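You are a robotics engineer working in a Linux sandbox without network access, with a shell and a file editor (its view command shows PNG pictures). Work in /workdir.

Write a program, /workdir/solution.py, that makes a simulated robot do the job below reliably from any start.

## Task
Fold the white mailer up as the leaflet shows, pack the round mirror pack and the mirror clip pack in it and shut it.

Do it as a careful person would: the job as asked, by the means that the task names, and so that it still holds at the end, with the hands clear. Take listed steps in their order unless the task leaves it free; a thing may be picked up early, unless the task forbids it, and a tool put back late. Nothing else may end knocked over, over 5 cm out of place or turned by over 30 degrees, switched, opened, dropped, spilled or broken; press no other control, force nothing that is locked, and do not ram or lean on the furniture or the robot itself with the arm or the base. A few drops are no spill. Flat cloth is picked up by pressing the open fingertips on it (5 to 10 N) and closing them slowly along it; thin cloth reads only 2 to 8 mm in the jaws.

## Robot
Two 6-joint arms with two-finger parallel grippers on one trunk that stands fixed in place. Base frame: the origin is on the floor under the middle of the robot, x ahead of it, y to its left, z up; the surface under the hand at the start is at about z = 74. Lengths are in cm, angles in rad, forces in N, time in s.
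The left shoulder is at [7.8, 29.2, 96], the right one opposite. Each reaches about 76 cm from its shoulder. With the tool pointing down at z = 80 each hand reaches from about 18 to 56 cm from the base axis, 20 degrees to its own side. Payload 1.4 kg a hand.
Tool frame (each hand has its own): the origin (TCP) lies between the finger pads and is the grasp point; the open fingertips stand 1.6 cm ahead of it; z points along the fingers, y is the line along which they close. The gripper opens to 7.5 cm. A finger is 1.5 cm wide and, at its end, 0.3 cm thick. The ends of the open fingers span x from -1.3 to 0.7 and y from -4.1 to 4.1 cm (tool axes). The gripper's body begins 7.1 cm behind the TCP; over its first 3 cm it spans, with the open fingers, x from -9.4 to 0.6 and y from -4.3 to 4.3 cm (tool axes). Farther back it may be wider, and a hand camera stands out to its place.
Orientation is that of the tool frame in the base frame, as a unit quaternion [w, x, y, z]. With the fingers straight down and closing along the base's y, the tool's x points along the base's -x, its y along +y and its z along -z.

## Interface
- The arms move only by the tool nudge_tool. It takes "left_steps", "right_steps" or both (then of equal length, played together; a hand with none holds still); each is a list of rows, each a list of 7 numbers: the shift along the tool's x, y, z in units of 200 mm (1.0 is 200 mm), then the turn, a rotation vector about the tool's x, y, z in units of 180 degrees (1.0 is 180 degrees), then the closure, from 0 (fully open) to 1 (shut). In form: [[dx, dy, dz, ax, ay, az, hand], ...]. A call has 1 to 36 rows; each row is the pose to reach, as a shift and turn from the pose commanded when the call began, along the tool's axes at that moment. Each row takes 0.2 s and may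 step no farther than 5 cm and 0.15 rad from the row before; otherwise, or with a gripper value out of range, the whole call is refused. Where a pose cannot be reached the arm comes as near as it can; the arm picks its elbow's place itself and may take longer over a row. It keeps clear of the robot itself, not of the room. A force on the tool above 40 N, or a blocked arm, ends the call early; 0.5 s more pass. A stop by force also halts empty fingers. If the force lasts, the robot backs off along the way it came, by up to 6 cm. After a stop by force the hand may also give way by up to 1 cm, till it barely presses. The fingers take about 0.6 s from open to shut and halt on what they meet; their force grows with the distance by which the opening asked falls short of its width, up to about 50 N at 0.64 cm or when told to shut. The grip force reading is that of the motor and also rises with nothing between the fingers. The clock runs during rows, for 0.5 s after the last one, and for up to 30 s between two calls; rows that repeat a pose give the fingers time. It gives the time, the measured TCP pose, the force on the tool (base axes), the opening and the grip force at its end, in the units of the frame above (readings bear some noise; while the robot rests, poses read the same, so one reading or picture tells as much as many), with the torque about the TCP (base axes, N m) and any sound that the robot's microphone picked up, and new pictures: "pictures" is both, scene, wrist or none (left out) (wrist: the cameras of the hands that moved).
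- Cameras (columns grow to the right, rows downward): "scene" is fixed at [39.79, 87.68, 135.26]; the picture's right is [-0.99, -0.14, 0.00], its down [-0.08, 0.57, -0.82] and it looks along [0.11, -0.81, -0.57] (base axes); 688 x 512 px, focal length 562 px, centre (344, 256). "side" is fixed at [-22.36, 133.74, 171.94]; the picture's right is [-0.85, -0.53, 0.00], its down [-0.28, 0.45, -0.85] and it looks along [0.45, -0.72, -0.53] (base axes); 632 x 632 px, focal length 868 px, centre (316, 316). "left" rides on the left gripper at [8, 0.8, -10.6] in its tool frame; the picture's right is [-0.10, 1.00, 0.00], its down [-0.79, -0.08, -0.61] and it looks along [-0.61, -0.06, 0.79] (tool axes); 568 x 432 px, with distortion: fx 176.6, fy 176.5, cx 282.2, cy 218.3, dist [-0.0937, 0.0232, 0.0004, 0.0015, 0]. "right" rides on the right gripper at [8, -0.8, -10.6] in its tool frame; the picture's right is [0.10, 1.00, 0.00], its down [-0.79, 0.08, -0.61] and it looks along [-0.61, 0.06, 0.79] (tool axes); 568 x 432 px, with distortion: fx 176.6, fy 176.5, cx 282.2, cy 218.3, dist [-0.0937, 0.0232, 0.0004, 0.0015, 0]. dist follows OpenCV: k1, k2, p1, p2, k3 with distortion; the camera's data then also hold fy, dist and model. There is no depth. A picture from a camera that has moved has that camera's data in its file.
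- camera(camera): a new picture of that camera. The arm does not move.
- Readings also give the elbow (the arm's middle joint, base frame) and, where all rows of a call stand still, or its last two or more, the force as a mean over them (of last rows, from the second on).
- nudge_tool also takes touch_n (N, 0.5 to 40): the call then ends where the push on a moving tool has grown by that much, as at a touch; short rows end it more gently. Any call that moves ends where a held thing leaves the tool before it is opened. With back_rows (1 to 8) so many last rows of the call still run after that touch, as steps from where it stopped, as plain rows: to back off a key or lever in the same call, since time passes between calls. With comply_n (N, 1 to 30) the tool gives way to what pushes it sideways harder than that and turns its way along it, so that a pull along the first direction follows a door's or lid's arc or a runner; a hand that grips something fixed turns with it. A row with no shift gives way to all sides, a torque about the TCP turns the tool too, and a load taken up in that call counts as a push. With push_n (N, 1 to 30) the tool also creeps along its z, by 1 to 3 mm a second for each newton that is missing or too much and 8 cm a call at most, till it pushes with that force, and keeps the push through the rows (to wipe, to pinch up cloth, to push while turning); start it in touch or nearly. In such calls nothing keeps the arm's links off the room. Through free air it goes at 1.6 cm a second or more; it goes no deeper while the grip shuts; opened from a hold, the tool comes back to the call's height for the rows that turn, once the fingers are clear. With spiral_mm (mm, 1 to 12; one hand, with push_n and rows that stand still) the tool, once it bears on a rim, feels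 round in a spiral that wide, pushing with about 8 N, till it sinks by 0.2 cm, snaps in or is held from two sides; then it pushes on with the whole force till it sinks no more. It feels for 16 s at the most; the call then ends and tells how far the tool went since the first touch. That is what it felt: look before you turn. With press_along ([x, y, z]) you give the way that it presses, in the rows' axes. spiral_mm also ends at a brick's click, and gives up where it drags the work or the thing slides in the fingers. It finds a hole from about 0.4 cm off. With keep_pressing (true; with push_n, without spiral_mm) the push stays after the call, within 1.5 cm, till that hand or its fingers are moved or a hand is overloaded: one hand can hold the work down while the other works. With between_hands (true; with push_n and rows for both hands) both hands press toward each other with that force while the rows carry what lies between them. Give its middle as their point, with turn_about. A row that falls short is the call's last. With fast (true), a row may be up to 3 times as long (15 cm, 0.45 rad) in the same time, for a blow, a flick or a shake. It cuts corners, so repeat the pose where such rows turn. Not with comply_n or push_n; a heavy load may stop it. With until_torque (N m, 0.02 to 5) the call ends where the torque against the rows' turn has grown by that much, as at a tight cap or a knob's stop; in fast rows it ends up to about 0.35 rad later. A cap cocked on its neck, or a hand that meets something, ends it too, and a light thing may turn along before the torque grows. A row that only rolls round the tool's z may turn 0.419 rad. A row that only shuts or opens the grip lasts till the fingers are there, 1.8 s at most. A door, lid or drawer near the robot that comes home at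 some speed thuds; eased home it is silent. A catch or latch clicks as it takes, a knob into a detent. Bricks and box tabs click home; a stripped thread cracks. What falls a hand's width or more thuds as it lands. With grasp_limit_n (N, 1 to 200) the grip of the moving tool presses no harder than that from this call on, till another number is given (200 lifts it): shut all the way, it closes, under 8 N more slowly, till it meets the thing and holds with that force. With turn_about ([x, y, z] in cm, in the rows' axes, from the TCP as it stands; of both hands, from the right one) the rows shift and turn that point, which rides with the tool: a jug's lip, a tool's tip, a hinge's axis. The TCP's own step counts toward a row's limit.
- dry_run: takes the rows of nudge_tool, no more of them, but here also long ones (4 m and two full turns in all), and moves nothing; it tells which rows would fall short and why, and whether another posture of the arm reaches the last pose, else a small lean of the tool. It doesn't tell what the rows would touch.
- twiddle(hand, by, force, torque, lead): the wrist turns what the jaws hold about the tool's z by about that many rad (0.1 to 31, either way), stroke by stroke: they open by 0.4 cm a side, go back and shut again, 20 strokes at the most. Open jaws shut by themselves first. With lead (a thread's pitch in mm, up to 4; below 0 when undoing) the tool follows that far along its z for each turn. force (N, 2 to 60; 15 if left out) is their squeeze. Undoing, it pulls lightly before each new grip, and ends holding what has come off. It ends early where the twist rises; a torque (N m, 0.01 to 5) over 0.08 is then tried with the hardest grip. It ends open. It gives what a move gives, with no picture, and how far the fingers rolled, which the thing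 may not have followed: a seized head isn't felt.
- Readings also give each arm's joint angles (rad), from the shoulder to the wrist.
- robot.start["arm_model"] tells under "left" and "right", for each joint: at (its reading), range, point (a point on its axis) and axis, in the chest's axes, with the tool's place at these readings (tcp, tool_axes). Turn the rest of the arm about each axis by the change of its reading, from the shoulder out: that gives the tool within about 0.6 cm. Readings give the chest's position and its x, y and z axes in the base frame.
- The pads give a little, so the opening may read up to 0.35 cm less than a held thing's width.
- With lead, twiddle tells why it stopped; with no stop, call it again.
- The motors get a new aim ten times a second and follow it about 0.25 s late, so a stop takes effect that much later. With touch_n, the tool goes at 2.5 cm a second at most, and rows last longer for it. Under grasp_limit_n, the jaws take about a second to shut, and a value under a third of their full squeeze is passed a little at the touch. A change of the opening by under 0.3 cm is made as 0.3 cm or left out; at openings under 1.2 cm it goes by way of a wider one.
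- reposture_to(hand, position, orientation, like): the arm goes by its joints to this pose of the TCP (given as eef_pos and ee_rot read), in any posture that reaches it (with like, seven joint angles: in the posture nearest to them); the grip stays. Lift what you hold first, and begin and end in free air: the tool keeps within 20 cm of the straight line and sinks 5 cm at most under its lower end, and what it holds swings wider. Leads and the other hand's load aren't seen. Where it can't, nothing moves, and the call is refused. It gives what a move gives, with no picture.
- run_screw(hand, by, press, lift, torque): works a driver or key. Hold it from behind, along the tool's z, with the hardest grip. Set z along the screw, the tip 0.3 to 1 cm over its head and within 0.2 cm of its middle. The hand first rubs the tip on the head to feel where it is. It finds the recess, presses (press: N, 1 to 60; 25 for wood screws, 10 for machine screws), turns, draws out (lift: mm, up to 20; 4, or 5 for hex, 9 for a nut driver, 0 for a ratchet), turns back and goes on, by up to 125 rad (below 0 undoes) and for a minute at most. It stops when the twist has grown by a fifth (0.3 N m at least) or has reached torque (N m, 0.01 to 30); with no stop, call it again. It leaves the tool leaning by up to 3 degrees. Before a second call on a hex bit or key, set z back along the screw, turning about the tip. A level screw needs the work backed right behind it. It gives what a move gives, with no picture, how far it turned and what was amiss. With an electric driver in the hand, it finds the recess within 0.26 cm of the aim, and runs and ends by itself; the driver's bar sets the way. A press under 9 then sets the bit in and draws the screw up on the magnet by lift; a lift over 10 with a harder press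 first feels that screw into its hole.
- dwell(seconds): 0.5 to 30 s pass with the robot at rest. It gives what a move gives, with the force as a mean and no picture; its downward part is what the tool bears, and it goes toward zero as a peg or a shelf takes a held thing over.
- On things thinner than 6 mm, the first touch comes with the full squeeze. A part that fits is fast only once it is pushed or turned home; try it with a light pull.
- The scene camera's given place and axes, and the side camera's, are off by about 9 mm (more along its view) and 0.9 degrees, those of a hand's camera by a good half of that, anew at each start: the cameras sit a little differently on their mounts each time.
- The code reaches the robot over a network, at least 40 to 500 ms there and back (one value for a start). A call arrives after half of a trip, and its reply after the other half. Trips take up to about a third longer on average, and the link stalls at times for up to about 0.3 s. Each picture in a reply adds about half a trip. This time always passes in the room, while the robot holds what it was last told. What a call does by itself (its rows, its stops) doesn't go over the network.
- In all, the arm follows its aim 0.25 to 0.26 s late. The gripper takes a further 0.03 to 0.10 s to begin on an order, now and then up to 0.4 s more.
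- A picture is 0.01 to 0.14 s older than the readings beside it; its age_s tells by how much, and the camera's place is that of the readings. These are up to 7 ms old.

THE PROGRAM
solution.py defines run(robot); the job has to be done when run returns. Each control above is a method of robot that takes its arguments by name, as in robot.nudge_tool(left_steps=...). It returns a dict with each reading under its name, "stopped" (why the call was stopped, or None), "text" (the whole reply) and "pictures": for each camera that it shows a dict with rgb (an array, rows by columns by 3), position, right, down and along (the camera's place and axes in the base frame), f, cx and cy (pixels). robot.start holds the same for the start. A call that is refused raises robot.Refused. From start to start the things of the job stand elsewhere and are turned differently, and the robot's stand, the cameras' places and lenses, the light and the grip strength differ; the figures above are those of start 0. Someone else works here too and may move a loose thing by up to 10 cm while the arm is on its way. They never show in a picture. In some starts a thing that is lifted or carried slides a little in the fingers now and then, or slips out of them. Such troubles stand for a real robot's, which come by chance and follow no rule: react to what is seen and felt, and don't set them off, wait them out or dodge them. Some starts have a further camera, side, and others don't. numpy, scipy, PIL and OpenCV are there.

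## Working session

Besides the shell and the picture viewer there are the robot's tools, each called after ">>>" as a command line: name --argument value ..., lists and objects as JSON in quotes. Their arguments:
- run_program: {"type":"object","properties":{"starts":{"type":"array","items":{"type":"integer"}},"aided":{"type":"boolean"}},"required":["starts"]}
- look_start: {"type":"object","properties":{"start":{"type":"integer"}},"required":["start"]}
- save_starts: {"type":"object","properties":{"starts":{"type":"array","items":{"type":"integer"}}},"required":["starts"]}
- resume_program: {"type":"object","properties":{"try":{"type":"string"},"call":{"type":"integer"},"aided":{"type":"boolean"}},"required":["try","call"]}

Start 0 reads:
t: 0.0
left_eef_pos: [28.28, 17.55, 100.34]
left_ee_rot: [-0.002, 0.002, 1.0, -0.005]
left_wrist_force: [-0.7, 0.2, -0.3]
left_ft_torque: [0.0, -0.01, 0.02]
left_opening: 7.5
left_grasp_force: 0.0
left_joint angles: [0.431, 0.087, 0.0, 1.642, 1.412, 1.56, 0.426]
left_elbow: [9.9, 28.19, 122.3]
right_eef_pos: [31.94, -8.95, 95.24]
right_ee_rot: [0.0, -0.005, 1.0, 0.006]
right_wrist_force: [-0.8, -0.1, 0.5]
right_ft_torque: [0.0, -0.01, 0.02]
right_opening: 7.5
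right_grasp_force: 0.0
right_joint angles: [0.602, 0.372, 0.0, 1.492, 1.271, 1.56, 0.592]
right_elbow: [15.6, -23.41, 120.6]
chest position: [-0.01, -0.01, 95.99]
chest axes: [[1.0, 0.0, 0.0], [0.0, 1.0, 0.0], [0.0, 0.0, 1.0]]
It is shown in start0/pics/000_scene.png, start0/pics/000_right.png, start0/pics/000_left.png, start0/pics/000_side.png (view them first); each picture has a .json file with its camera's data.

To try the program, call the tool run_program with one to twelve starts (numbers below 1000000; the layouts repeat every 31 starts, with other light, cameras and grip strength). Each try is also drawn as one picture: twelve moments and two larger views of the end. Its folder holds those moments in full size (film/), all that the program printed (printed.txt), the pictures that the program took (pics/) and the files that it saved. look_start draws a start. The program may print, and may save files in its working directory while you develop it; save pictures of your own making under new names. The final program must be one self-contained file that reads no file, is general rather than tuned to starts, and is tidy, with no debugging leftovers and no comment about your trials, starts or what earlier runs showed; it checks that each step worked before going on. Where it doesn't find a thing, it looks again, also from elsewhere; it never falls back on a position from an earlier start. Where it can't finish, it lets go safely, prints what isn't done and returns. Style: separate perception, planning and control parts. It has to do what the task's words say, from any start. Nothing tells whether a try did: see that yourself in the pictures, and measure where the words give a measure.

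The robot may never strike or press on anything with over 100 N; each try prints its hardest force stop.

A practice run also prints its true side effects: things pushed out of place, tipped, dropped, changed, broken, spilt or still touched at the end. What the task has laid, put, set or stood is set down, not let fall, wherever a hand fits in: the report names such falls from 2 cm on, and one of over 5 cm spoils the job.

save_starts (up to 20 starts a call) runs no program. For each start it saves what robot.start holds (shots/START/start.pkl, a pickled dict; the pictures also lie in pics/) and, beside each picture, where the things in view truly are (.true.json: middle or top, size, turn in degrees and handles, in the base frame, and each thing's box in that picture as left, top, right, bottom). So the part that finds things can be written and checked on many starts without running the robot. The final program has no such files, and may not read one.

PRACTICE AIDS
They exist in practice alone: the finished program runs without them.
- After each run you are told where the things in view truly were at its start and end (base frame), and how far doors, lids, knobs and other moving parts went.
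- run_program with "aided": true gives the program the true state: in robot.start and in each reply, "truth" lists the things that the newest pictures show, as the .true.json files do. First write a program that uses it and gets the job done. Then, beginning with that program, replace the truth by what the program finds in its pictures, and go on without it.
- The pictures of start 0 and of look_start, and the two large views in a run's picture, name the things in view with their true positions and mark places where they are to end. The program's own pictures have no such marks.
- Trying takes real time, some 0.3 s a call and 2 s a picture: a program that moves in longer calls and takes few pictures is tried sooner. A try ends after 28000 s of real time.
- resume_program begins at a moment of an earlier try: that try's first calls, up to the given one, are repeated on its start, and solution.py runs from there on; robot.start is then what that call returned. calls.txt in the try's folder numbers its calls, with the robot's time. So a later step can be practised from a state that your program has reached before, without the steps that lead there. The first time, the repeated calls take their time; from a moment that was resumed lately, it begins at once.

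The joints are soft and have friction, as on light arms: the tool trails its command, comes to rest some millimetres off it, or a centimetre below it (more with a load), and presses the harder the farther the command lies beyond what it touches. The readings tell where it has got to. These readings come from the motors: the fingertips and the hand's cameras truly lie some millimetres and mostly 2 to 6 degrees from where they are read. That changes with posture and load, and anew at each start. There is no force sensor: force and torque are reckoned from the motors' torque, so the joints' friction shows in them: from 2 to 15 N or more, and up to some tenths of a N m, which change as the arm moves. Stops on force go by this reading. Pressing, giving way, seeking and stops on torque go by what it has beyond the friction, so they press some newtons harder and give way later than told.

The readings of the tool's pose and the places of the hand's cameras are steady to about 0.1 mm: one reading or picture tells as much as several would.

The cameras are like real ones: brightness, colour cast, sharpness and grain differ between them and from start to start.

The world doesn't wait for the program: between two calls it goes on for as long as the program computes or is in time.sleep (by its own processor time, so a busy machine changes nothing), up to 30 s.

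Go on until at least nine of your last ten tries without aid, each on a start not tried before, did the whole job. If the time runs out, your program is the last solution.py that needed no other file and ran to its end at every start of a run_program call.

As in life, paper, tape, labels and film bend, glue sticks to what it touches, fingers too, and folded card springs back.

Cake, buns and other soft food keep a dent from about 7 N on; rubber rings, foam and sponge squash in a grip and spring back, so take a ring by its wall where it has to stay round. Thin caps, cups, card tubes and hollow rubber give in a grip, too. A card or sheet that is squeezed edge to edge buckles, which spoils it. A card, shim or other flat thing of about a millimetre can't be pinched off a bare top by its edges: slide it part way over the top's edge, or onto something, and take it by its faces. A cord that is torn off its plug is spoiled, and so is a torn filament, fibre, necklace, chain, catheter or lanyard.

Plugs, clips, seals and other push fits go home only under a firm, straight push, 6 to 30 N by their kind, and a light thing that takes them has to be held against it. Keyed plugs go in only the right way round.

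```bash
cd /workdir; ls -laR . | head -60; cat start0/pics/*.json; nproc; free -g; python3 -V
```

```text
.:
total 16
drwxr-xr-x  4 agent agent 4096 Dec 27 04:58 .
drwxr-xr-x 22 root  root  4096 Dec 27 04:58 ..
drwxr-xr-x  2 agent agent 4096 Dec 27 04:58 pics
drwxr-xr-x  3 agent agent 4096 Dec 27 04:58 start0

./pics:
total 8
drwxr-xr-x 2 agent agent 4096 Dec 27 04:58 .
drwxr-xr-x 4 agent agent 4096 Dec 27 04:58 ..

./start0:
total 12
drwxr-xr-x 3 agent agent 4096 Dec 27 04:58 .
drwxr-xr-x 4 agent agent 4096 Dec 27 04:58 ..
drwxr-xr-x 2 agent agent 4096 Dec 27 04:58 pics

./start0/pics:
total 1828
drwxr-xr-x 2 agent agent   4096 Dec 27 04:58 .
drwxr-xr-x 3 agent agent   4096 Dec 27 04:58 ..
-rw-r--r-- 1 agent agent    276 Jan  1  1970 000_left.json
-rw-r--r-- 1 agent agent 289970 Jan  1  1970 000_left.png
-rw-r--r-- 1 agent agent    273 Jan  1  1970 000_right.json
-rw-r--r-- 1 agent agent 373760 Jan  1  1970 000_right.png
-rw-r--r-- 1 agent agent    193 Jan  1  1970 000_scene.json
-rw-r--r-- 1 agent agent 540283 Jan  1  1970 000_scene.png
-rw-r--r-- 1 agent agent    195 Jan  1  1970 000_side.json
-rw-r--r-- 1 agent agent 636374 Jan  1  1970 000_side.png
{"position": [20.32, 18.49, 111.08], "right": [0.1022, 0.9947, -0.0095], "down": [0.7886, -0.0752, 0.6103], "along": [0.6064, -0.0699, -0.7921], "f": 176.6, "cx": 282.2, "cy": 218.3, "fy": 176.5, "dist": [-0.0937, 0.0232, 0.0004, 0.0015, 0], "model": "radial", "age_s": 0.022}{"position": [23.96, -9.99, 105.87], "right": [-0.1079, 0.9941, 0.0142], "down": [0.7864, 0.0767, 0.613], "along": [0.6083, 0.0774, -0.7899], "f": 176.6, "cx": 282.2, "cy": 218.3, "fy": 176.5, "dist": [-0.0937, 0.0232, 0.0004, 0.0015, 0], "model": "radial", "age_s": 0.018}{"position": [39.79, 87.68, 135.26], "right": [-0.9906, -0.1365, 0.0], "down":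 [-0.0782, 0.567, -0.82], "along": [0.112, -0.8123, -0.5724], "f": 561.5, "cx": 344.0, "cy": 256.0, "age_s": 0.027}{"position": [-22.36, 133.74, 171.94], "right": [-0.8492, -0.5281, 0.0], "down": [-0.28, 0.4501, -0.8479], "along": [0.4478, -0.72, -0.5301], "f": 868.2, "cx": 316.0, "cy": 316.0, "age_s": 0.032}2
               total        used        free      shared  buff/cache   available
Mem:               3           0           3           0           0           3
Swap:              0           0           0
Python 3.13.15
```

View /workdir/start0/pics/000_scene.png

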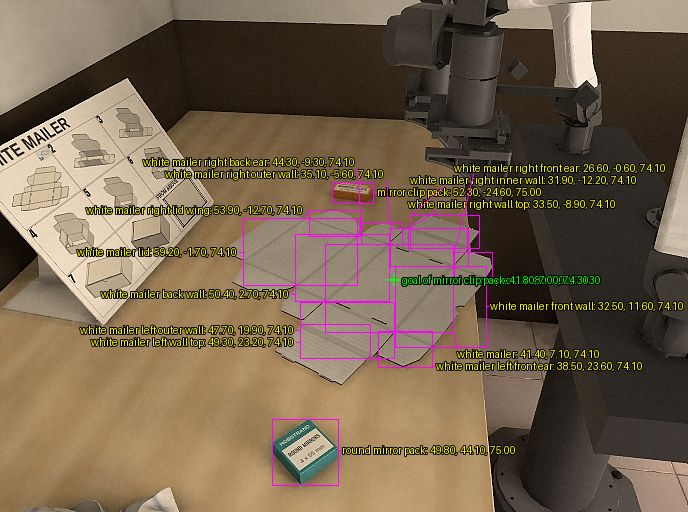

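View /workdir/start0/pics/000_right.png

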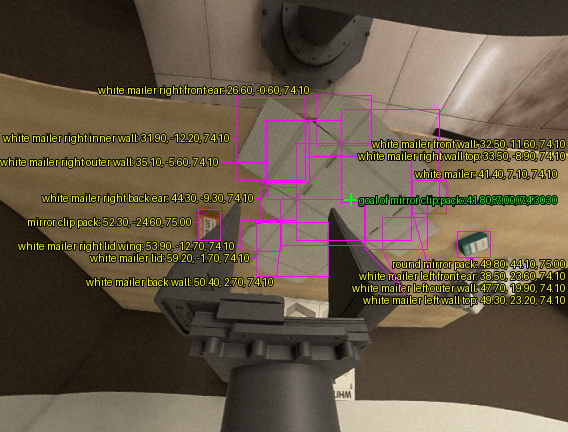

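View /workdir/start0/pics/000_left.png

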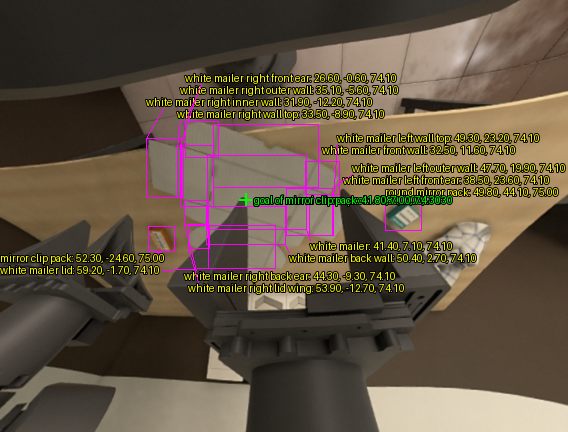

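View /workdir/start0/pics/000_side.png

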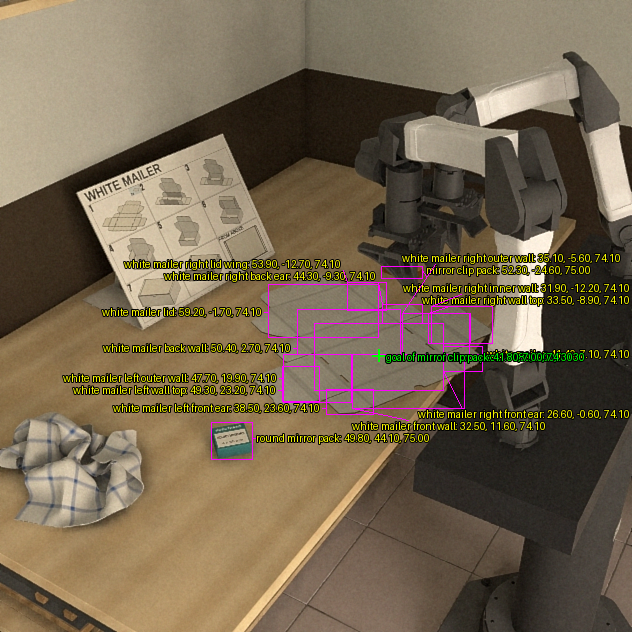

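>>> save_starts --starts '[0,1,2,3,4,5,6,7,8,9,10,11,12,13,14,15]'

```text
shots/0: start.pkl, pics/000_scene.true.json, pics/000_right.true.json, pics/000_left.true.json, pics/000_side.true.json
shots/1: start.pkl, pics/000_scene.true.json, pics/000_right.true.json, pics/000_left.true.json, pics/000_side.true.json
shots/2: start.pkl, pics/000_scene.true.json, pics/000_right.true.json, pics/000_left.true.json, pics/000_side.true.json
shots/3: start.pkl, pics/000_scene.true.json, pics/000_right.true.json, pics/000_left.true.json, pics/000_side.true.json
shots/4: start.pkl, pics/000_scene.true.json, pics/000_right.true.json, pics/000_left.true.json, pics/000_side.true.json
shots/5: start.pkl, pics/000_scene.true.json, pics/000_right.true.json, pics/000_left.true.json, pics/000_side.true.json
shots/6: start.pkl, pics/000_scene.true.json, pics/000_right.true.json, pics/000_left.true.json, pics/000_side.true.json
shots/7: start.pkl, pics/000_scene.true.json, pics/000_right.true.json, pics/000_left.true.json, pics/000_side.true.json
shots/8: start.pkl, pics/000_scene.true.json, pics/000_right.true.json, pics/000_left.true.json, pics/000_side.true.json
shots/9: start.pkl, pics/000_scene.true.json, pics/000_right.true.json, pics/000_left.true.json, pics/000_side.true.json
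shots/10: start.pkl, pics/000_scene.true.json, pics/000_right.true.json, pics/000_left.true.json, pics/000_side.true.json
shots/11: start.pkl, pics/000_scene.true.json, pics/000_right.true.json, pics/000_left.true.json, pics/000_side.true.json
shots/12: start.pkl, pics/000_scene.true.json, pics/000_right.true.json, pics/000_left.true.json, pics/000_side.true.json
shots/13: start.pkl, pics/000_scene.true.json, pics/000_right.true.json, pics/000_left.true.json, pics/000_side.true.json
shots/14: start.pkl, pics/000_scene.true.json, pics/000_right.true.json, pics/000_left.true.json, pics/000_side.true.json
shots/15: start.pkl, pics/000_scene.true.json, pics/000_right.true.json, pics/000_left.true.json, pics/000_side.true.json
```

>>> save_starts --starts '[16,17,18,19,20,21,22,23,24,25,26,27,28,29,30]'

```text
shots/16: start.pkl, pics/000_scene.true.json, pics/000_right.true.json, pics/000_left.true.json, pics/000_side.true.json
shots/17: start.pkl, pics/000_scene.true.json, pics/000_right.true.json, pics/000_left.true.json, pics/000_side.true.json
shots/18: start.pkl, pics/000_scene.true.json, pics/000_right.true.json, pics/000_left.true.json, pics/000_side.true.json
shots/19: start.pkl, pics/000_scene.true.json, pics/000_right.true.json, pics/000_left.true.json, pics/000_side.true.json
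shots/20: start.pkl, pics/000_scene.true.json, pics/000_right.true.json, pics/000_left.true.json, pics/000_side.true.json
shots/21: start.pkl, pics/000_scene.true.json, pics/000_right.true.json, pics/000_left.true.json, pics/000_side.true.json
shots/22: start.pkl, pics/000_scene.true.json, pics/000_right.true.json, pics/000_left.true.json, pics/000_side.true.json
shots/23: start.pkl, pics/000_scene.true.json, pics/000_right.true.json, pics/000_left.true.json, pics/000_side.true.json
shots/24: start.pkl, pics/000_scene.true.json, pics/000_right.true.json, pics/000_left.true.json, pics/000_side.true.json
shots/25: start.pkl, pics/000_scene.true.json, pics/000_right.true.json, pics/000_left.true.json, pics/000_side.true.json
shots/26: start.pkl, pics/000_scene.true.json, pics/000_right.true.json, pics/000_left.true.json, pics/000_side.true.json
shots/27: start.pkl, pics/000_scene.true.json, pics/000_right.true.json, pics/000_left.true.json, pics/000_side.true.json
shots/28: start.pkl, pics/000_scene.true.json, pics/000_right.true.json, pics/000_left.true.json, pics/000_side.true.json
shots/29: start.pkl, pics/000_scene.true.json, pics/000_right.true.json, pics/000_left.true.json, pics/000_side.true.json
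shots/30: start.pkl, pics/000_scene.true.json, pics/000_right.true.json, pics/000_left.true.json, pics/000_side.true.json
```

```bash
cd /workdir; ls shots/0 shots/0/pics; python3 -c "
import json,pickle
d=json.load(open('shots/0/pics/000_scene.true.json'))
for x in (d if isinstance(d,list) else d.items()): print(x)
s=pickle.load(open('shots/0/start.pkl','rb'))
for k,v in s.items():
    if k=='pictures':
        for c,p in v.items(): print(c,{a:(b.shape if a=='rgb' else b) for a,b in p.items()})
    else: print(k,v)
"; pip list 2>/dev/null
```

```text
shots/0:
pics
start.pkl

shots/0/pics:
000_left.json
000_left.png
000_left.true.json
000_right.json
000_right.png
000_right.true.json
000_scene.json
000_scene.png
000_scene.true.json
000_side.json
000_side.png
000_side.true.json
('time_s', 0.0)
('things', [{'name': 'white mailer', 'centre': [41.4, 7.1, 74.1], 'size': [21.6, 13.3, 0.3], 'yaw': -116.0, 'tilt': 0, 'foot_top_z': [74.0, 74.3], 'box': [325, 244, 453, 332]}, {'name': 'round mirror pack', 'centre': [49.8, 44.1, 75.0], 'size': [5.8, 5.8, 2.1], 'yaw': -132.0, 'tilt': 0, 'foot_top_z': [74.0, 76.1], 'box': [272, 419, 338, 485]}, {'name': 'white mailer inside', 'top': [41.8, 7.0, 74.3], 'size': [17.2, 10.6], 'yaw': -116.0}, {'name': 'mirror clip pack', 'centre': [52.3, -24.6, 75.0], 'size': [8.4, 4.4, 2.0], 'yaw': 171.0, 'tilt': 0, 'foot_top_z': [74.0, 76.0], 'box': [332, 182, 373, 203]}, {'name': 'white mailer right wall top', 'centre': [33.5, -8.9, 74.1], 'moves': 'turns', 'axis': [-0.9, 0.44, 0.0], 'pivot': [33.7, -8.6, 74.1], 'now': 0.0, 'shut_open': [90.0, 0.0], 'box': [408, 228, 467, 248]}, {'name': 'white mailer right inner wall', 'centre': [31.9, -12.2, 74.1], 'handles': [[30.8, -14.4, 74.1]], 'moves': 'turns', 'axis': [-0.9, 0.44, 0.0], 'pivot': [33.4, -9.2,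 74.1], 'now': 0.0, 'shut_open': [90.0, 0.0], 'box': [410, 215, 479, 248]}, {'name': 'white mailer right outer wall', 'centre': [35.1, -5.6, 74.1], 'moves': 'turns', 'axis': [-0.9, 0.44, 0.0], 'pivot': [36.6, -2.6, 74.1], 'now': 0.0, 'shut_open': [90.0, 0.0], 'box': [390, 228, 468, 266]}, {'name': 'white mailer right front ear', 'centre': [26.6, -0.6, 74.1], 'handles': [[25.9, -3.0, 74.1]], 'moves': 'turns', 'axis': [-0.9, 0.44, 0.0], 'pivot': [27.7, 2.2, 74.1], 'now': -0.0, 'shut_open': [90.0, 0.0], 'box': [454, 252, 492, 278]}, {'name': 'white mailer right back ear', 'centre': [44.3, -9.3, 74.1], 'handles': [[42.9, -11.4, 74.1]], 'moves': 'turns', 'axis': [-0.9, 0.44, 0.0], 'pivot': [45.8, -6.7, 74.1], 'now': 0.0, 'shut_open': [90.0, 0.0], 'box': [361, 223, 402, 244]}, {'name': 'white mailer front wall', 'centre': [32.5, 11.6, 74.1], 'moves': 'turns', 'axis': [0.44, 0.9, 0.0], 'pivot': [35.5, 10.1, 74.1], 'now': 0.0, 'shut_open': [90.0, 0.0], 'box': [395, 266, 486, 347]}, {'name': 'white mailer left front ear', 'centre': [38.5, 23.6, 74.1], 'handles': [[40.0, 25.6, 74.1]], 'moves': 'turns', 'axis': [0.9, -0.44, 0.0], 'pivot': [37.0, 21.0, 74.1], 'now': -0.0, 'shut_open': [90.0, 0.0], 'box': [378, 331, 432, 367]}, {'name': 'white mailer back wall', 'centre': [50.4, 2.7, 74.1], 'moves': 'turns', 'axis': [-0.44, -0.9, 0.0], 'pivot': [47.4, 4.2, 74.1], 'now': -0.0, 'shut_open': [90.0, 0.0], 'box': [295, 234, 389, 301]}, {'name': 'white mailer right lid wing', 'centre': [53.9, -12.7, 74.1], 'handles': [[54.1, -15.5, 74.1]], 'moves': 'turns', 'axis': [-0.9, 0.44, 0.0], 'pivot': [54.8, -10.3, 74.1], 'now': 0.0, 'shut_open': [90.0, 0.0], 'box': [309, 210, 360, 236]}, {'name': 'white mailer left outer wall', 'centre': [47.7, 19.9, 74.1], 'moves': 'turns', 'axis': [0.9, -0.44, 0.0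], 'pivot': [46.2, 16.8, 74.1], 'now': 0.0, 'shut_open': [90.0, 0.0], 'box': [300, 302, 394, 358]}, {'name': 'white mailer left wall top', 'centre': [49.3, 23.2, 74.1], 'moves': 'turns', 'axis': [0.9, -0.44, 0.0], 'pivot': [49.2, 22.9, 74.1], 'now': 0.0, 'shut_open': [90.0, 0.0], 'box': [300, 324, 370, 358]}, {'name': 'white mailer lid', 'centre': [59.2, -1.7, 74.1], 'moves': 'turns', 'axis': [-0.44, -0.9, 0.0], 'pivot': [53.4, 1.2, 74.1], 'now': 0.0, 'shut_open': [90.0, 0.0], 'box': [243, 218, 357, 285]}])
stopped None
text t: 0.0
left_eef_pos: [28.28, 17.55, 100.34]
left_ee_rot: [-0.002, 0.002, 1.0, -0.005]
left_wrist_force: [-0.7, 0.2, -0.3]
left_ft_torque: [0.0, -0.01, 0.02]
left_opening: 7.5
left_grasp_force: 0.0
left_joint angles: [0.431, 0.087, 0.0, 1.642, 1.412, 1.56, 0.426]
left_elbow: [9.9, 28.19, 122.3]
right_eef_pos: [31.94, -8.95, 95.24]
right_ee_rot: [0.0, -0.005, 1.0, 0.006]
right_wrist_force: [-0.8, -0.1, 0.5]
right_ft_torque: [0.0, -0.01, 0.02]
right_opening: 7.5
right_grasp_force: 0.0
right_joint angles: [0.602, 0.372, 0.0, 1.492, 1.271, 1.56, 0.592]
right_elbow: [15.6, -23.41, 120.6]
chest position: [-0.01, -0.01, 95.99]
chest axes: [[1.0, 0.0, 0.0], [0.0, 1.0, 0.0], [0.0, 0.0, 1.0]]
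t 0.0
left_eef_pos [28.28, 17.55, 100.34]
left_ee_rot [-0.002, 0.002, 1.0, -0.005]
left_wrist_force [-0.7, 0.2, -0.3]
left_ft_torque [0.0, -0.01, 0.02]
left_opening 7.5
left_grasp_force 0.0
left_joint angles [0.431, 0.087, 0.0, 1.642, 1.412, 1.56, 0.426]
left_elbow [9.9, 28.19, 122.3]
right_eef_pos [31.94, -8.95, 95.24]
right_ee_rot [0.0, -0.005, 1.0, 0.006]
right_wrist_force [-0.8, -0.1, 0.5]
right_ft_torque [0.0, -0.01, 0.02]
right_opening 7.5
right_grasp_force 0.0
right_joint angles [0.602, 0.372, 0.0, 1.492, 1.271, 1.56, 0.592]
right_elbow [15.6, -23.41, 120.6]
chest position [-0.01, -0.01, 95.99]
chest axes [[1.0, 0.0, 0.0], [0.0, 1.0, 0.0], [0.0, 0.0, 1.0]]
scene {'position': array([ 39.79,  87.68, 135.26]), 'right': array([-0.9906, -0.1365,  0.    ]), 'down': array([-0.0782,  0.567 , -0.82  ]), 'along': array([ 0.112 , -0.8123, -0.5724]), 'f': 561.5, 'cx': 344.0, 'cy': 256.0, 'age_s': 0.027, 'rgb': (512, 688, 3)}
right {'position': array([ 23.96,  -9.99, 105.87]), 'right': array([-0.1079,  0.9941,  0.0142]), 'down': array([0.7864, 0.0767, 0.613 ]), 'along': array([ 0.6083,  0.0774, -0.7899]), 'f': 176.6, 'cx': 282.2, 'cy': 218.3, 'fy': 176.5, 'dist': array([-0.0937,  0.0232,  0.0004,  0.0015,  0.    ]), 'model': 'radial', 'age_s': 0.018, 'rgb': (432, 568, 3)}
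left {'position': array([ 20.32,  18.49, 111.08]), 'right': array([ 0.1022,  0.9947, -0.0095]), 'down': array([ 0.7886, -0.0752,  0.6103]), 'along': array([ 0.6064, -0.0699, -0.7921]), 'f': 176.6, 'cx': 282.2, 'cy': 218.3, 'fy': 176.5, 'dist': array([-0.0937,  0.0232,  0.0004,  0.0015,  0.    ]), 'model': 'radial', 'age_s': 0.022, 'rgb': (432, 568, 3)}
side {'position': array([-22.36, 133.74, 171.94]), 'right': array([-0.8492, -0.5281,  0.    ]), 'down': array([-0.28  ,  0.4501, -0.8479]), 'along': array([ 0.4478, -0.72  , -0.5301]), 'f': 868.2, 'cx': 316.0, 'cy': 316.0, 'age_s': 0.032, 'rgb': (632, 632, 3)}
arm_model {'left': {'at': [0.4304, 0.08639, 0.0, 1.6427, 1.4111, 1.55963, 0.42638], 'range': [[-2.58309, 3.01942], [-1.53589, 2.05949], [0.0, 0.0], [0.03491, 3.05433], [-1.53589, 1.53589], [0.03491, 3.10669], [-2.05949, 2.05949]], 'point': [[6.0, 30.0, -4.09], [7.82, 29.16, 0.0], [7.82, 29.16, 0.0], [9.89, 28.21, 26.3], [32.74, 17.72, 28.36], [36.33, 16.07, 20.97], [32.73, 17.69, 17.43]], 'axis': [[0.0, 0.0, -1.0], [0.4172, 0.9088, 0.0], [0.0, 0.0, 0.0], [0.4172, 0.9088, 0.0], [0.4172, 0.9088, 0.0], [0.9088, -0.4172, 0.0013], [0.0035, 0.0107, 0.9999]], 'slides': [False, False, False, False, False, False, False], 'tcp': [28.29, 17.56, 4.35], 'tool_axes': [[-1.0, 0.0041, 0.0035], [0.004, 0.9999, -0.0107], [-0.0035, -0.0107, -0.9999]]}, 'right': {'at': [0.60231, 0.3721, 0.0, 1.49173, 1.27077, 1.55998, 0.59097], 'range': [[-2.58309, 3.01942], [-1.53589, 2.05949], [0.0, 0.0], [0.03491, 3.05433], [-1.53589, 1.53589], [0.03491, 3.10669], [-2.05949, 2.05949]], 'point': [[6.0, -30.0, -4.09], [7.65, -28.86, 0.0], [7.65, -28.86, 0.0], [15.56, -23.43, 24.59], [36.31, -9.16, 23.26], [39.61, -6.89, 15.89], [36.35, -9.08, 12.33]], 'axis': [[0.0, 0.0, 1.0], [-0.5665, 0.824, 0.0], [0.0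, 0.0, 0.0], [-0.5665, 0.824, 0.0], [-0.5665, 0.824, 0.0], [-0.824, -0.5665, -0.0069], [-0.0005, 0.0129, -0.9999]], 'slides': [False, False, False, False, False, False, False], 'tcp': [31.95, -8.96, -0.77], 'tool_axes': [[-0.9999, -0.0113, 0.0003], [-0.0113, 0.9999, 0.0129], [-0.0005, 0.0129, -0.9999]]}}
```

```bash
cd /workdir; python3 -c "
import json,pickle,glob
for s in range(31):
    th={}
    for f in glob.glob(f'shots/{s}/pics/*.true.json'):
        for t in json.load(open(f))['things']: th[t['name']]=t
    m=th.get('white mailer');a=th.get('round mirror pack',{});b=th.get('mirror clip pack',{})
    st=pickle.load(open(f'shots/{s}/start.pkl','rb'))
    print(s,m['centre'],m['size'],m['yaw'],'|',a.get('centre'),a.get('size'),a.get('yaw'),'|',b.get('centre'),b.get('size'),b.get('yaw'),len(th),list(st['pictures']))
names=set()
for f in glob.glob(f'shots/*/pics/*.true.json'):
    for t in json.load(open(f))['things']: names.add(t['name'])
print(sorted(names))
"; python3 -m pip list 2>/dev/null; python3 -c "import mujoco" ; python3 -c "import matplotlib"; which gcc g++ cc
```

```text
0 [41.4, 7.1, 74.1] [21.6, 13.3, 0.3] -116.0 | [49.8, 44.1, 75.0] [5.8, 5.8, 2.1] -132.0 | [52.3, -24.6, 75.0] [8.4, 4.4, 2.0] 171.0 16 ['scene', 'right', 'left', 'side']
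1 [41.9, 0.4, 74.1] [21.6, 13.3, 0.3] -102.0 | [47.3, 37.3, 75.0] [5.8, 5.8, 2.1] 138.0 | [47.7, -33.3, 75.0] [8.4, 4.4, 2.0] -54.0 16 ['scene', 'right', 'left', 'side']
2 [34.0, -1.9, 74.1] [21.6, 13.3, 0.3] -103.0 | [38.1, 43.7, 75.0] [5.8, 5.8, 2.1] -75.0 | [40.7, -31.4, 75.0] [8.4, 4.4, 2.0] -66.0 16 ['scene', 'right', 'left', 'side']
3 [37.6, -4.8, 74.1] [21.6, 13.3, 0.3] -117.0 | [43.2, 30.7, 75.0] [5.8, 5.8, 2.1] 60.0 | [45.1, -34.8, 75.0] [8.4, 4.4, 2.0] -5.0 16 ['scene', 'right', 'left', 'side']
4 [39.0, 10.8, 74.1] [21.6, 13.3, 0.3] -62.0 | [41.4, 41.2, 75.0] [5.8, 5.8, 2.1] -85.0 | [44.1, -23.5, 75.0] [8.4, 4.4, 2.0] -42.0 16 ['scene', 'right', 'left', 'side']
5 [32.1, -0.8, 74.1] [21.6, 13.3, 0.3] -106.0 | [43.4, 37.7, 75.0] [5.8, 5.8, 2.1] -84.0 | [39.8, -31.7, 75.0] [8.4, 4.4, 2.0] -160.0 16 ['scene', 'right', 'left', 'side']
6 [31.8, 13.8, 74.1] [21.6, 13.3, 0.3] -119.0 | [37.6, 53.0, 75.0] [5.8, 5.8, 2.1] -82.0 | [31.4, -22.1, 75.0] [8.4, 4.4, 2.0] 116.0 16 ['scene', 'right', 'left', 'side']
7 [29.2, 18.0, 74.1] [21.6, 13.3, 0.3] -105.0 | [32.4, 49.8, 75.0] [5.8, 5.8, 2.1] 67.0 | [39.0, -17.5, 75.0] [8.4, 4.4, 2.0] -149.0 16 ['scene', 'right', 'left', 'side']
8 [46.3, 6.8, 74.1] [21.6, 13.3, 0.3] -51.0 | [48.7, 37.5, 75.0] [5.8, 5.8, 2.1] -66.0 | [47.0, -31.8, 75.0] [8.4, 4.4, 2.0] 175.0 16 ['scene', 'right', 'left', 'side']
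9 [38.6, 17.0, 74.1] [21.6, 13.3, 0.3] -55.0 | [45.0, 47.2, 75.0] [5.8, 5.8, 2.1] 29.0 | [39.8, -12.6, 75.0] [8.4, 4.4, 2.0] -178.0 16 ['scene', 'right', 'left', 'side']
10 [29.5, 0.5, 74.1] [21.6, 13.3, 0.3] -61.0 | [32.5, 42.8, 75.0] [5.8, 5.8, 2.1] 121.0 | [29.1, -28.2, 75.0] [8.4, 4.4, 2.0] 127.0 16 ['scene', 'right', 'left', 'side']
11 [38.7, 13.8, 74.1] [21.6, 13.3, 0.3] -112.0 | [39.7, 42.5, 75.0] [5.8, 5.8, 2.1] -114.0 | [39.1, -27.9, 75.0] [8.4, 4.4, 2.0] 146.0 16 ['scene', 'right', 'left', 'side']
12 [43.6, 10.1, 74.1] [21.6, 13.3, 0.3] -117.0 | [47.1, 45.0, 75.0] [5.8, 5.8, 2.1] -33.0 | [48.2, -23.3, 75.0] [8.4, 4.4, 2.0] -65.0 16 ['scene', 'right', 'left', 'side']
13 [41.3, 3.9, 74.1] [21.6, 13.3, 0.3] -77.0 | [49.8, 40.0, 75.0] [5.8, 5.8, 2.1] 142.0 | [52.8, -28.4, 75.0] [8.4, 4.4, 2.0] 158.0 16 ['scene', 'right', 'left', 'side']
14 [40.9, 3.1, 74.1] [21.6, 13.3, 0.3] -52.0 | [48.3, 36.3, 75.0] [5.8, 5.8, 2.1] 177.0 | [41.2, -38.5, 75.0] [8.4, 4.4, 2.0] 47.0 16 ['scene', 'right', 'left', 'side']
15 [38.0, 7.3, 74.1] [21.6, 13.3, 0.3] -79.0 | [40.7, 36.6, 75.0] [5.8, 5.8, 2.1] 49.0 | [38.1, -23.8, 75.0] [8.4, 4.4, 2.0] 177.0 16 ['scene', 'right', 'left', 'side']
16 [41.7, 3.5, 74.1] [21.6, 13.3, 0.3] -52.0 | [36.0, 37.4, 75.0] [5.8, 5.8, 2.1] -166.0 | [35.3, -31.6, 75.0] [8.4, 4.4, 2.0] -171.0 16 ['scene', 'right', 'left', 'side']
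17 [42.9, 14.7, 74.1] [21.6, 13.3, 0.3] -59.0 | [45.7, 49.8, 75.0] [5.8, 5.8, 2.1] -68.0 | [44.6, -16.2, 75.0] [8.4, 4.4, 2.0] -125.0 16 ['scene', 'right', 'left', 'side']
18 [32.0, 18.3, 74.1] [21.6, 13.3, 0.3] -117.0 | [40.3, 47.7, 75.0] [5.8, 5.8, 2.1] 113.0 | [36.0, -16.9, 75.0] [8.4, 4.4, 2.0] 120.0 16 ['scene', 'right', 'left', 'side']
19 [43.1, 15.4, 74.1] [21.6, 13.3, 0.3] -99.0 | [46.7, 51.3, 75.0] [5.8, 5.8, 2.1] 85.0 | [50.6, -23.0, 75.0] [8.4, 4.4, 2.0] 53.0 16 ['scene', 'right', 'left', 'side']
20 [39.7, 22.3, 74.1] [21.6, 13.3, 0.3] -55.0 | [35.0, 51.2, 75.0] [5.8, 5.8, 2.1] -180.0 | [43.4, -19.6, 75.0] [8.4, 4.4, 2.0] -35.0 16 ['scene', 'right', 'left', 'side']
21 [39.9, 0.7, 74.1] [21.6, 13.3, 0.3] -54.0 | [47.2, 42.7, 75.0] [5.8, 5.8, 2.1] 45.0 | [39.9, -26.3, 75.0] [8.4, 4.4, 2.0] 87.0 16 ['scene', 'right', 'left', 'side']
22 [36.6, 13.0, 74.1] [21.6, 13.3, 0.3] -94.0 | [38.8, 43.8, 75.0] [5.8, 5.8, 2.1] 37.0 | [37.9, -20.8, 75.0] [8.4, 4.4, 2.0] -90.0 16 ['scene', 'right', 'left', 'side']
23 [42.6, 5.4, 74.1] [21.6, 13.3, 0.3] -71.0 | [43.8, 41.3, 75.0] [5.8, 5.8, 2.1] 140.0 | [39.6, -24.6, 75.0] [8.4, 4.4, 2.0] 102.0 16 ['scene', 'right', 'left', 'side']
24 [40.2, 17.1, 74.1] [21.6, 13.3, 0.3] -118.0 | [43.7, 48.1, 75.0] [5.8, 5.8, 2.1] -50.0 | [45.1, -18.7, 75.0] [8.4, 4.4, 2.0] -120.0 15 ['scene', 'right', 'left', 'side']
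25 [32.0, 9.0, 74.1] [21.6, 13.3, 0.3] -85.0 | [39.7, 43.2, 75.0] [5.8, 5.8, 2.1] 153.0 | [39.3, -32.6, 75.0] [8.4, 4.4, 2.0] 46.0 16 ['scene', 'right', 'left', 'side']
26 [36.6, 9.2, 74.1] [21.6, 13.3, 0.3] -52.0 | [43.1, 43.9, 75.0] [5.8, 5.8, 2.1] -156.0 | [45.4, -21.9, 75.0] [8.4, 4.4, 2.0] -104.0 16 ['scene', 'right', 'left', 'side']
27 [32.8, -4.0, 74.1] [21.6, 13.3, 0.3] -124.0 | [42.7, 32.3, 75.0] [5.8, 5.8, 2.1] 158.0 | [36.9, -39.9, 75.0] [8.4, 4.4, 2.0] -147.0 16 ['scene', 'right', 'left', 'side']
28 [36.5, 19.2, 74.1] [21.6, 13.3, 0.3] -97.0 | [37.8, 52.7, 75.0] [5.8, 5.8, 2.1] -144.0 | [37.1, -16.4, 75.0] [8.4, 4.4, 2.0] -98.0 12 ['scene', 'right', 'left', 'side']
29 [42.8, 12.0, 74.1] [21.6, 13.3, 0.3] -104.0 | [51.4, 42.0, 75.0] [5.8, 5.8, 2.1] -107.0 | [47.1, -28.0, 75.0] [8.4, 4.4, 2.0] 125.0 16 ['scene', 'right', 'left', 'side']
30 [46.3, 18.4, 74.1] [21.6, 13.3, 0.3] -63.0 | [49.8, 46.9, 75.0] [5.8, 5.8, 2.1] 85.0 | [55.6, -23.0, 75.0] [8.4, 4.4, 2.0] 138.0 10 ['scene', 'right', 'left', 'side']
['mirror clip pack', 'round mirror pack', 'white mailer', 'white mailer back wall', 'white mailer front wall', 'white mailer inside', 'white mailer left back ear', 'white mailer left front ear', 'white mailer left inner wall', 'white mailer left lid wing', 'white mailer left outer wall', 'white mailer left wall top', 'white mailer lid', 'white mailer right back ear', 'white mailer right front ear', 'white mailer right inner wall', 'white mailer right lid wing', 'white mailer right outer wall', 'white mailer right wall top', 'white mailer tuck flap']Traceback (most recent call last):
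  File "<string>", line 1, in <module>
    import matplotlib
ModuleNotFoundError: No module named 'matplotlib'
which: no gcc in (/usr/local/sbin:/usr/local/bin:/usr/sbin:/usr/bin:/sbin:/bin)
which: no g++ in (/usr/local/sbin:/usr/local/bin:/usr/sbin:/usr/bin:/sbin:/bin)
which: no cc in (/usr/local/sbin:/usr/local/bin:/usr/sbin:/usr/bin:/sbin:/bin)
```

```bash
cd /workdir; mkdir -p v; python3 -c "
from PIL import Image
im=Image.open('shots/0/pics/000_scene.png'); im.crop((0,60,260,340)).resize((1040,1120),Image.LANCZOS).save('v/a.png')
im.crop((220,170,520,400)).resize((1200,920),Image.LANCZOS).save('v/b.png')
W=Image.new('RGB',(344*4,256*4))
for s in range(16):
    W.paste(Image.open(f'shots/{s}/pics/000_scene.png').resize((344,256)),((s%4)*344,(s//4)*256))
W.save('v/c.png')
"
```

```text
(no output)
```

View /workdir/v/a.png

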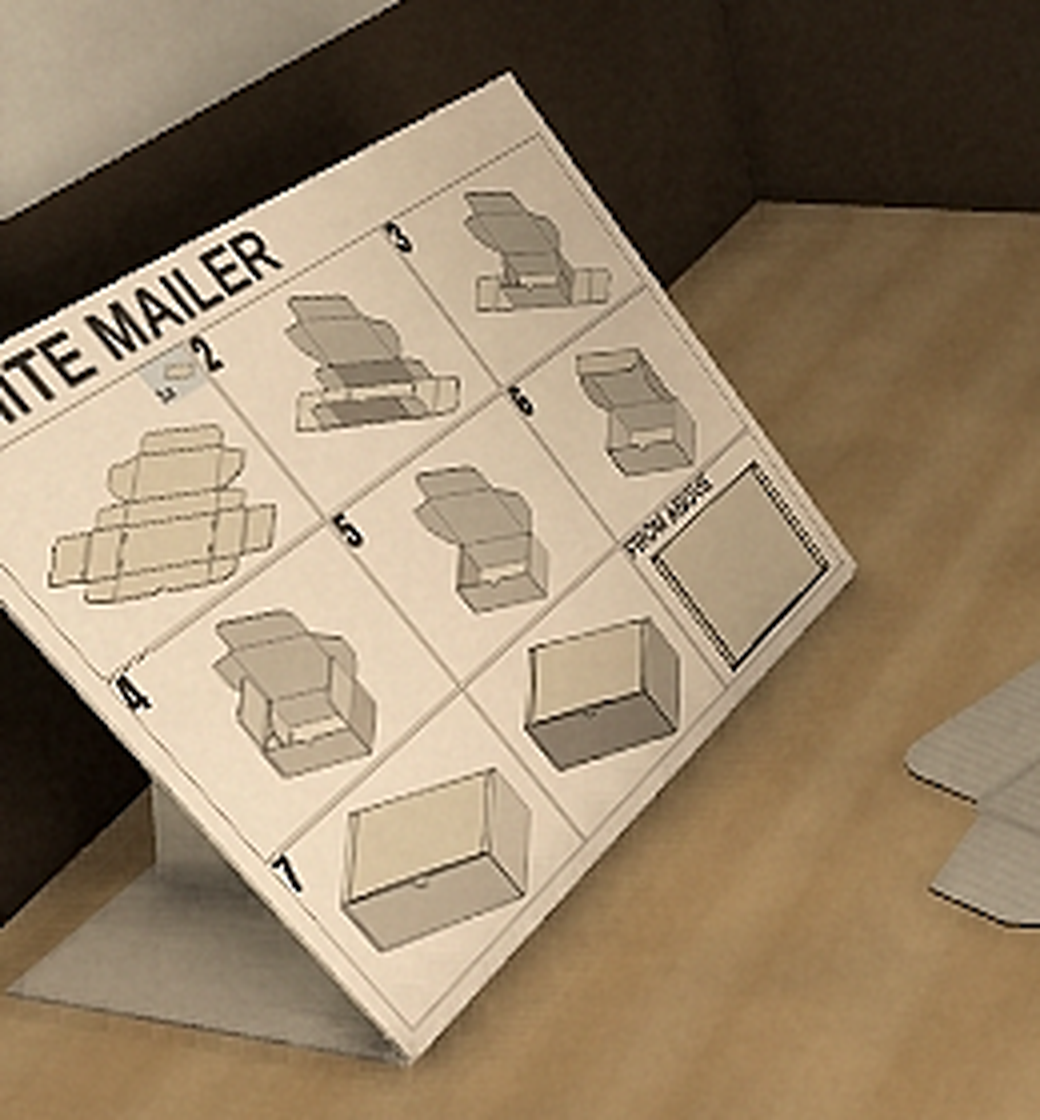

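View /workdir/v/b.png

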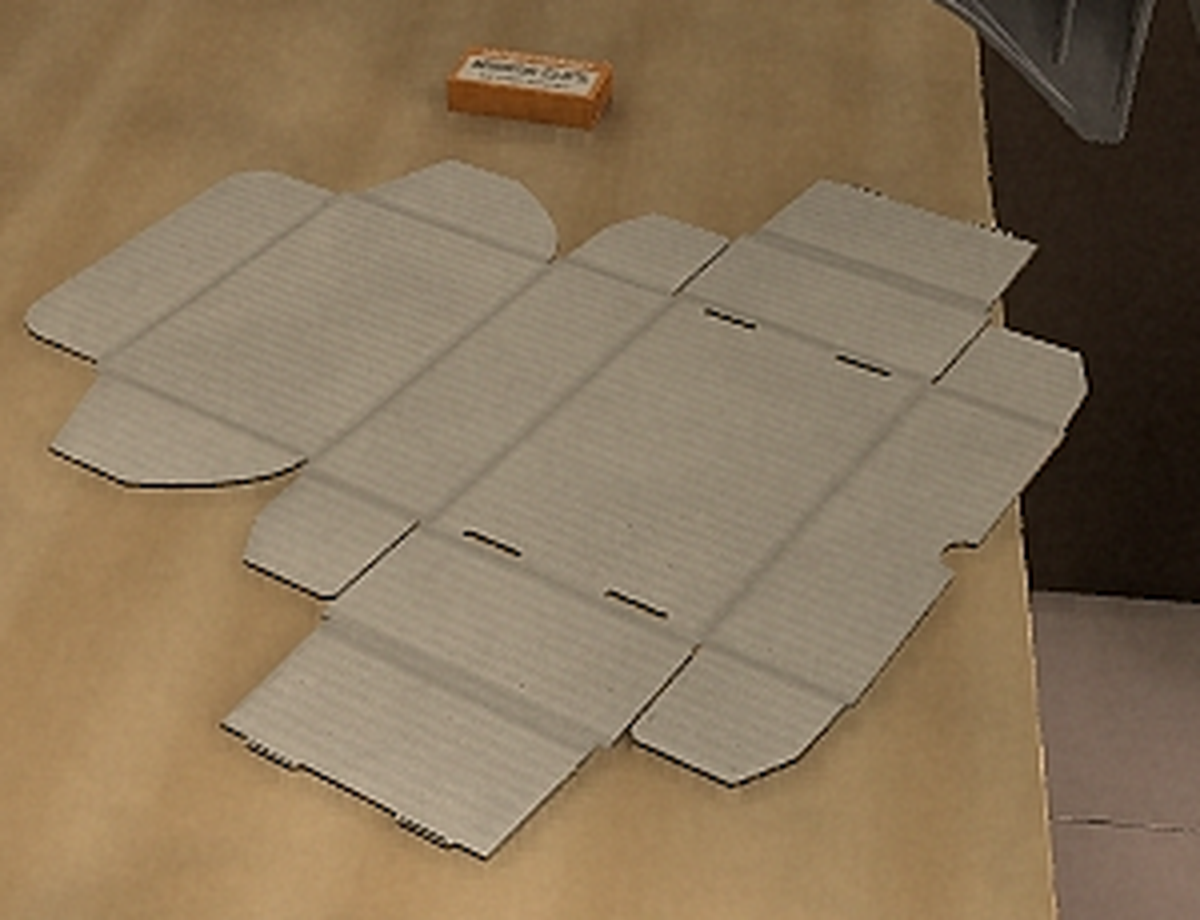

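View /workdir/v/c.png

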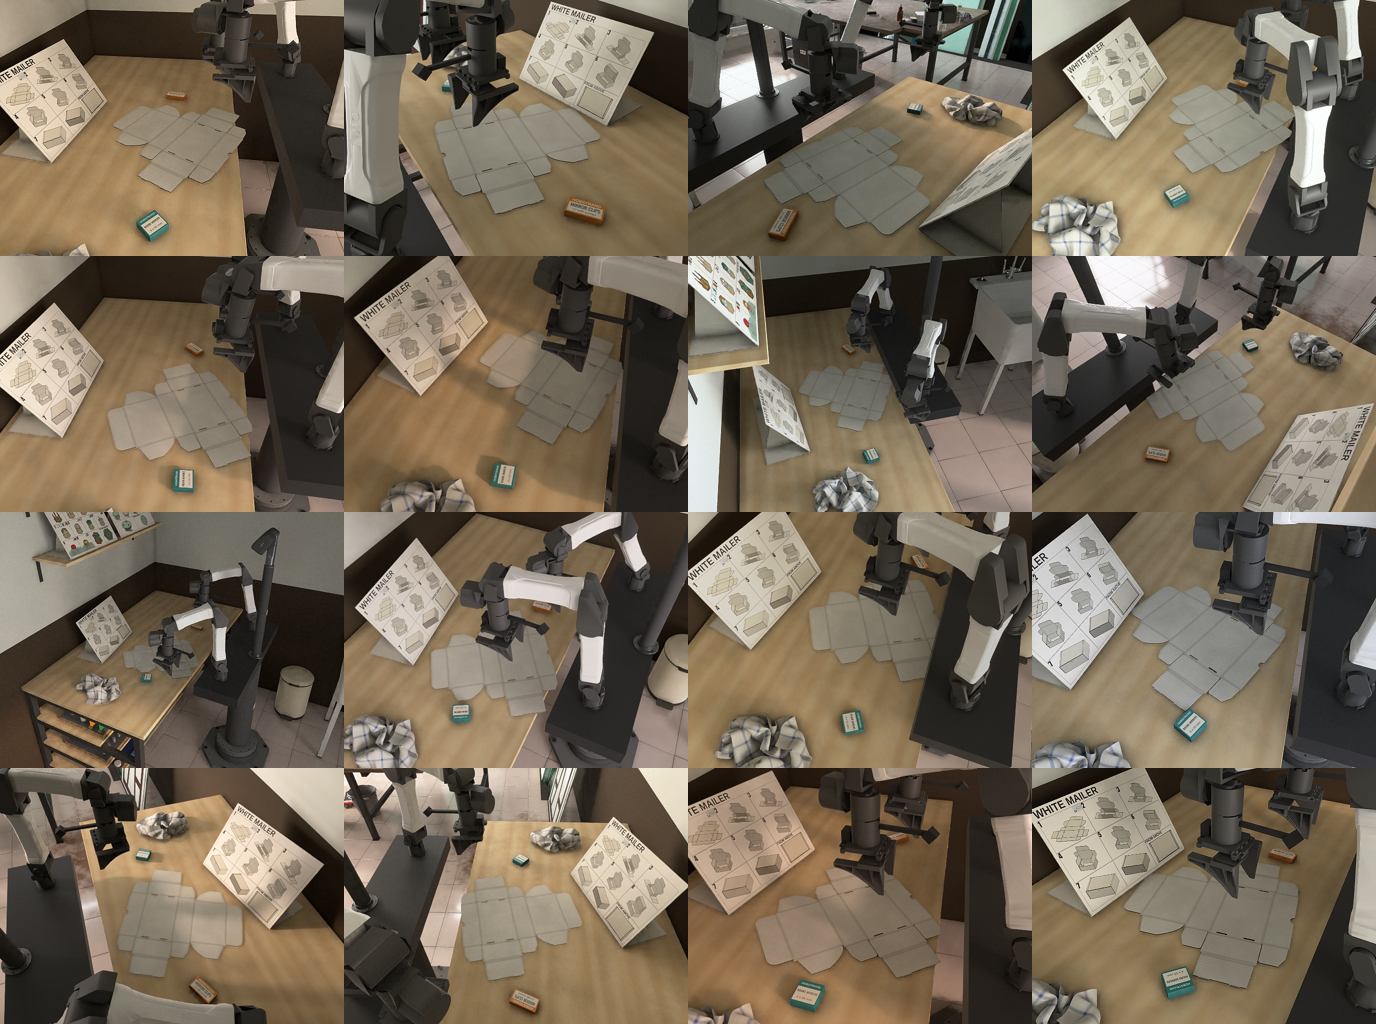

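```bash
cd /workdir; python3 -c "
import importlib.metadata as m
print([(d.metadata['Name'],d.version) for d in m.distributions()])"
python3 -c "
import json,pickle,glob,numpy as np
acc={}
for s in range(31):
    th={}
    for f in glob.glob(f'shots/{s}/pics/*.true.json'):
        for t in json.load(open(f))['things']: th[t['name']]=t
    m=th['white mailer']; c=np.array(m['centre']); 
    a=np.radians(m['yaw']+90); R=np.array([[np.cos(a),-np.sin(a),0],[np.sin(a),np.cos(a),0],[0,0,1]])
    for n,t in th.items():
        if n.startswith('white mailer '):
            for k in ('centre','pivot','top'):
                if k in t: acc.setdefault((n,k),[]).append(R.T@(np.array(t[k])-c))
            if 'handles' in t: acc.setdefault((n,'h'),[]).append(R.T@(np.array(t['handles'][0])-c))
            if 'axis' in t: acc.setdefault((n,'axis'),[]).append(R.T@(np.array(t['axis'])))
for k in sorted(acc): print(k,np.round(np.mean(acc[k],0),2),len(acc[k]))
"
```

```text
[('opencv-python-headless', '4.12.0.88'), ('PyOpenGL', '3.1.10'), ('scipy', '1.16.1'), ('pillow', '12.3.0'), ('fsspec', '2024.12.0'), ('numpy', '2.3.5'), ('absl-py', '2.2.2'), ('glfw', '2.10.0'), ('mujoco', '3.10.0'), ('etils', '1.12.0'), ('typing_extensions', '4.15.0'), ('importlib_resources', '6.4.4'), ('zipp', '3.21.0')]
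('white mailer back wall', 'axis') [ 0. -1.  0.] 29
('white mailer back wall', 'centre') [10.02 -0.    0.  ] 29
('white mailer back wall', 'pivot') [6.65 0.01 0.  ] 29
('white mailer front wall', 'axis') [-0.  1.  0.] 29
('white mailer front wall', 'centre') [-9.97 -0.01  0.  ] 29
('white mailer front wall', 'pivot') [-6.65 -0.    0.  ] 29
('white mailer inside', 'top') [0.41 0.01 0.2 ] 31
('white mailer left back ear', 'axis') [1. 0. 0.] 26
('white mailer left back ear', 'centre') [ 9.87 13.5   0.  ] 26
('white mailer left back ear', 'h') [ 9.46 15.95  0.  ] 26
('white mailer left back ear', 'pivot') [10.07 10.5   0.  ] 26
('white mailer left front ear', 'axis') [1. 0. 0.] 31
('white mailer left front ear', 'centre') [-9.89 13.48  0.  ] 31
('white mailer left front ear', 'h') [-9.48 15.93  0.  ] 31
('white mailer left front ear', 'pivot') [-10.07  10.48   0.  ] 31
('white mailer left inner wall', 'axis') [1. 0. 0.] 28
('white mailer left inner wall', 'centre') [-1.000e-02  2.152e+01  0.000e+00] 28
('white mailer left inner wall', 'h') [-2.000e-02  2.403e+01  0.000e+00] 28
('white mailer left inner wall', 'pivot') [-1.000e-02  1.821e+01  0.000e+00] 28
('white mailer left lid wing', 'axis') [1. 0. 0.] 15
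('white mailer left lid wing', 'centre') [19.93 12.27  0.  ] 15
('white mailer left lid wing', 'h') [21.34 14.75  0.  ] 15
('white mailer left lid wing', 'pivot') [19.66  9.75  0.  ] 15
('white mailer left outer wall', 'axis') [1. 0. 0.] 31
('white mailer left outer wall', 'centre') [-0.02 14.2   0.  ] 31
('white mailer left outer wall', 'pivot') [-0.   10.83  0.  ] 31
('white mailer left wall top', 'axis') [1. 0. 0.] 29
('white mailer left wall top', 'centre') [-1.000e-02  1.789e+01  0.000e+00] 29
('white mailer left wall top', 'pivot') [-0.02 17.53  0.  ] 29
('white mailer lid', 'axis') [ 0. -1.  0.] 12
('white mailer lid', 'centre') [19.84  0.02  0.  ] 12
('white mailer lid', 'pivot') [1.337e+01 1.000e-02 0.000e+00] 12
('white mailer right back ear', 'axis') [-1.  0.  0.] 19
('white mailer right back ear', 'centre') [  9.86 -13.49   0.  ] 19
('white mailer right back ear', 'h') [  9.47 -15.94   0.  ] 19
('white mailer right back ear', 'pivot') [ 10.09 -10.5    0.  ] 19
('white mailer right front ear', 'axis') [-1. -0.  0.] 27
('white mailer right front ear', 'centre') [ -9.86 -13.51   0.  ] 27
('white mailer right front ear', 'h') [ -9.47 -15.96   0.  ] 27
('white mailer right front ear', 'pivot') [-10.06 -10.5    0.  ] 27
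('white mailer right inner wall', 'axis') [-1. -0.  0.] 22
('white mailer right inner wall', 'centre') [ 1.000e-02 -2.152e+01  0.000e+00] 22
('white mailer right inner wall', 'h') [ 1.000e-02 -2.404e+01  0.000e+00] 22
('white mailer right inner wall', 'pivot') [ 1.000e-02 -1.821e+01  0.000e+00] 22
('white mailer right lid wing', 'axis') [-1. -0.  0.] 8
('white mailer right lid wing', 'centre') [ 19.97 -12.24   0.  ] 8
('white mailer right lid wing', 'h') [ 21.37 -14.71   0.  ] 8
('white mailer right lid wing', 'pivot') [19.68 -9.7   0.  ] 8
('white mailer right outer wall', 'axis') [-1. -0.  0.] 28
('white mailer right outer wall', 'centre') [ 1.000e-02 -1.421e+01  0.000e+00] 28
('white mailer right outer wall', 'pivot') [ 1.000e-02 -1.083e+01  0.000e+00] 28
('white mailer right wall top', 'axis') [-1. -0.  0.] 25
('white mailer right wall top', 'centre') [ 1.000e-02 -1.788e+01  0.000e+00] 25
('white mailer right wall top', 'pivot') [  0.02 -17.54   0.  ] 25
('white mailer tuck flap', 'axis') [-0. -1.  0.] 2
('white mailer tuck flap', 'centre') [29.32 -0.04  0.  ] 2
('white mailer tuck flap', 'h') [31.53 -0.04  0.  ] 2
('white mailer tuck flap', 'pivot') [26.32 -0.04  0.  ] 2
```

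```bash
cd /workdir; python3 -c "
from PIL import Image
im=Image.open('shots/1/pics/000_scene.png'); im.crop((340,0,640,250)).resize((1440,1200),Image.LANCZOS).save('v/a.png')
im=Image.open('shots/15/pics/000_scene.png'); im.resize((1376,1024),Image.LANCZOS).save('v/b.png')
W=Image.new('RGB',(344*4,256*4))
for s in range(16,31):
    W.paste(Image.open(f'shots/{s}/pics/000_scene.png').resize((344,256)),((s%4)*344,(s//4-4)*256))
W.save('v/c.png')
"
```

```text
(no output)
```

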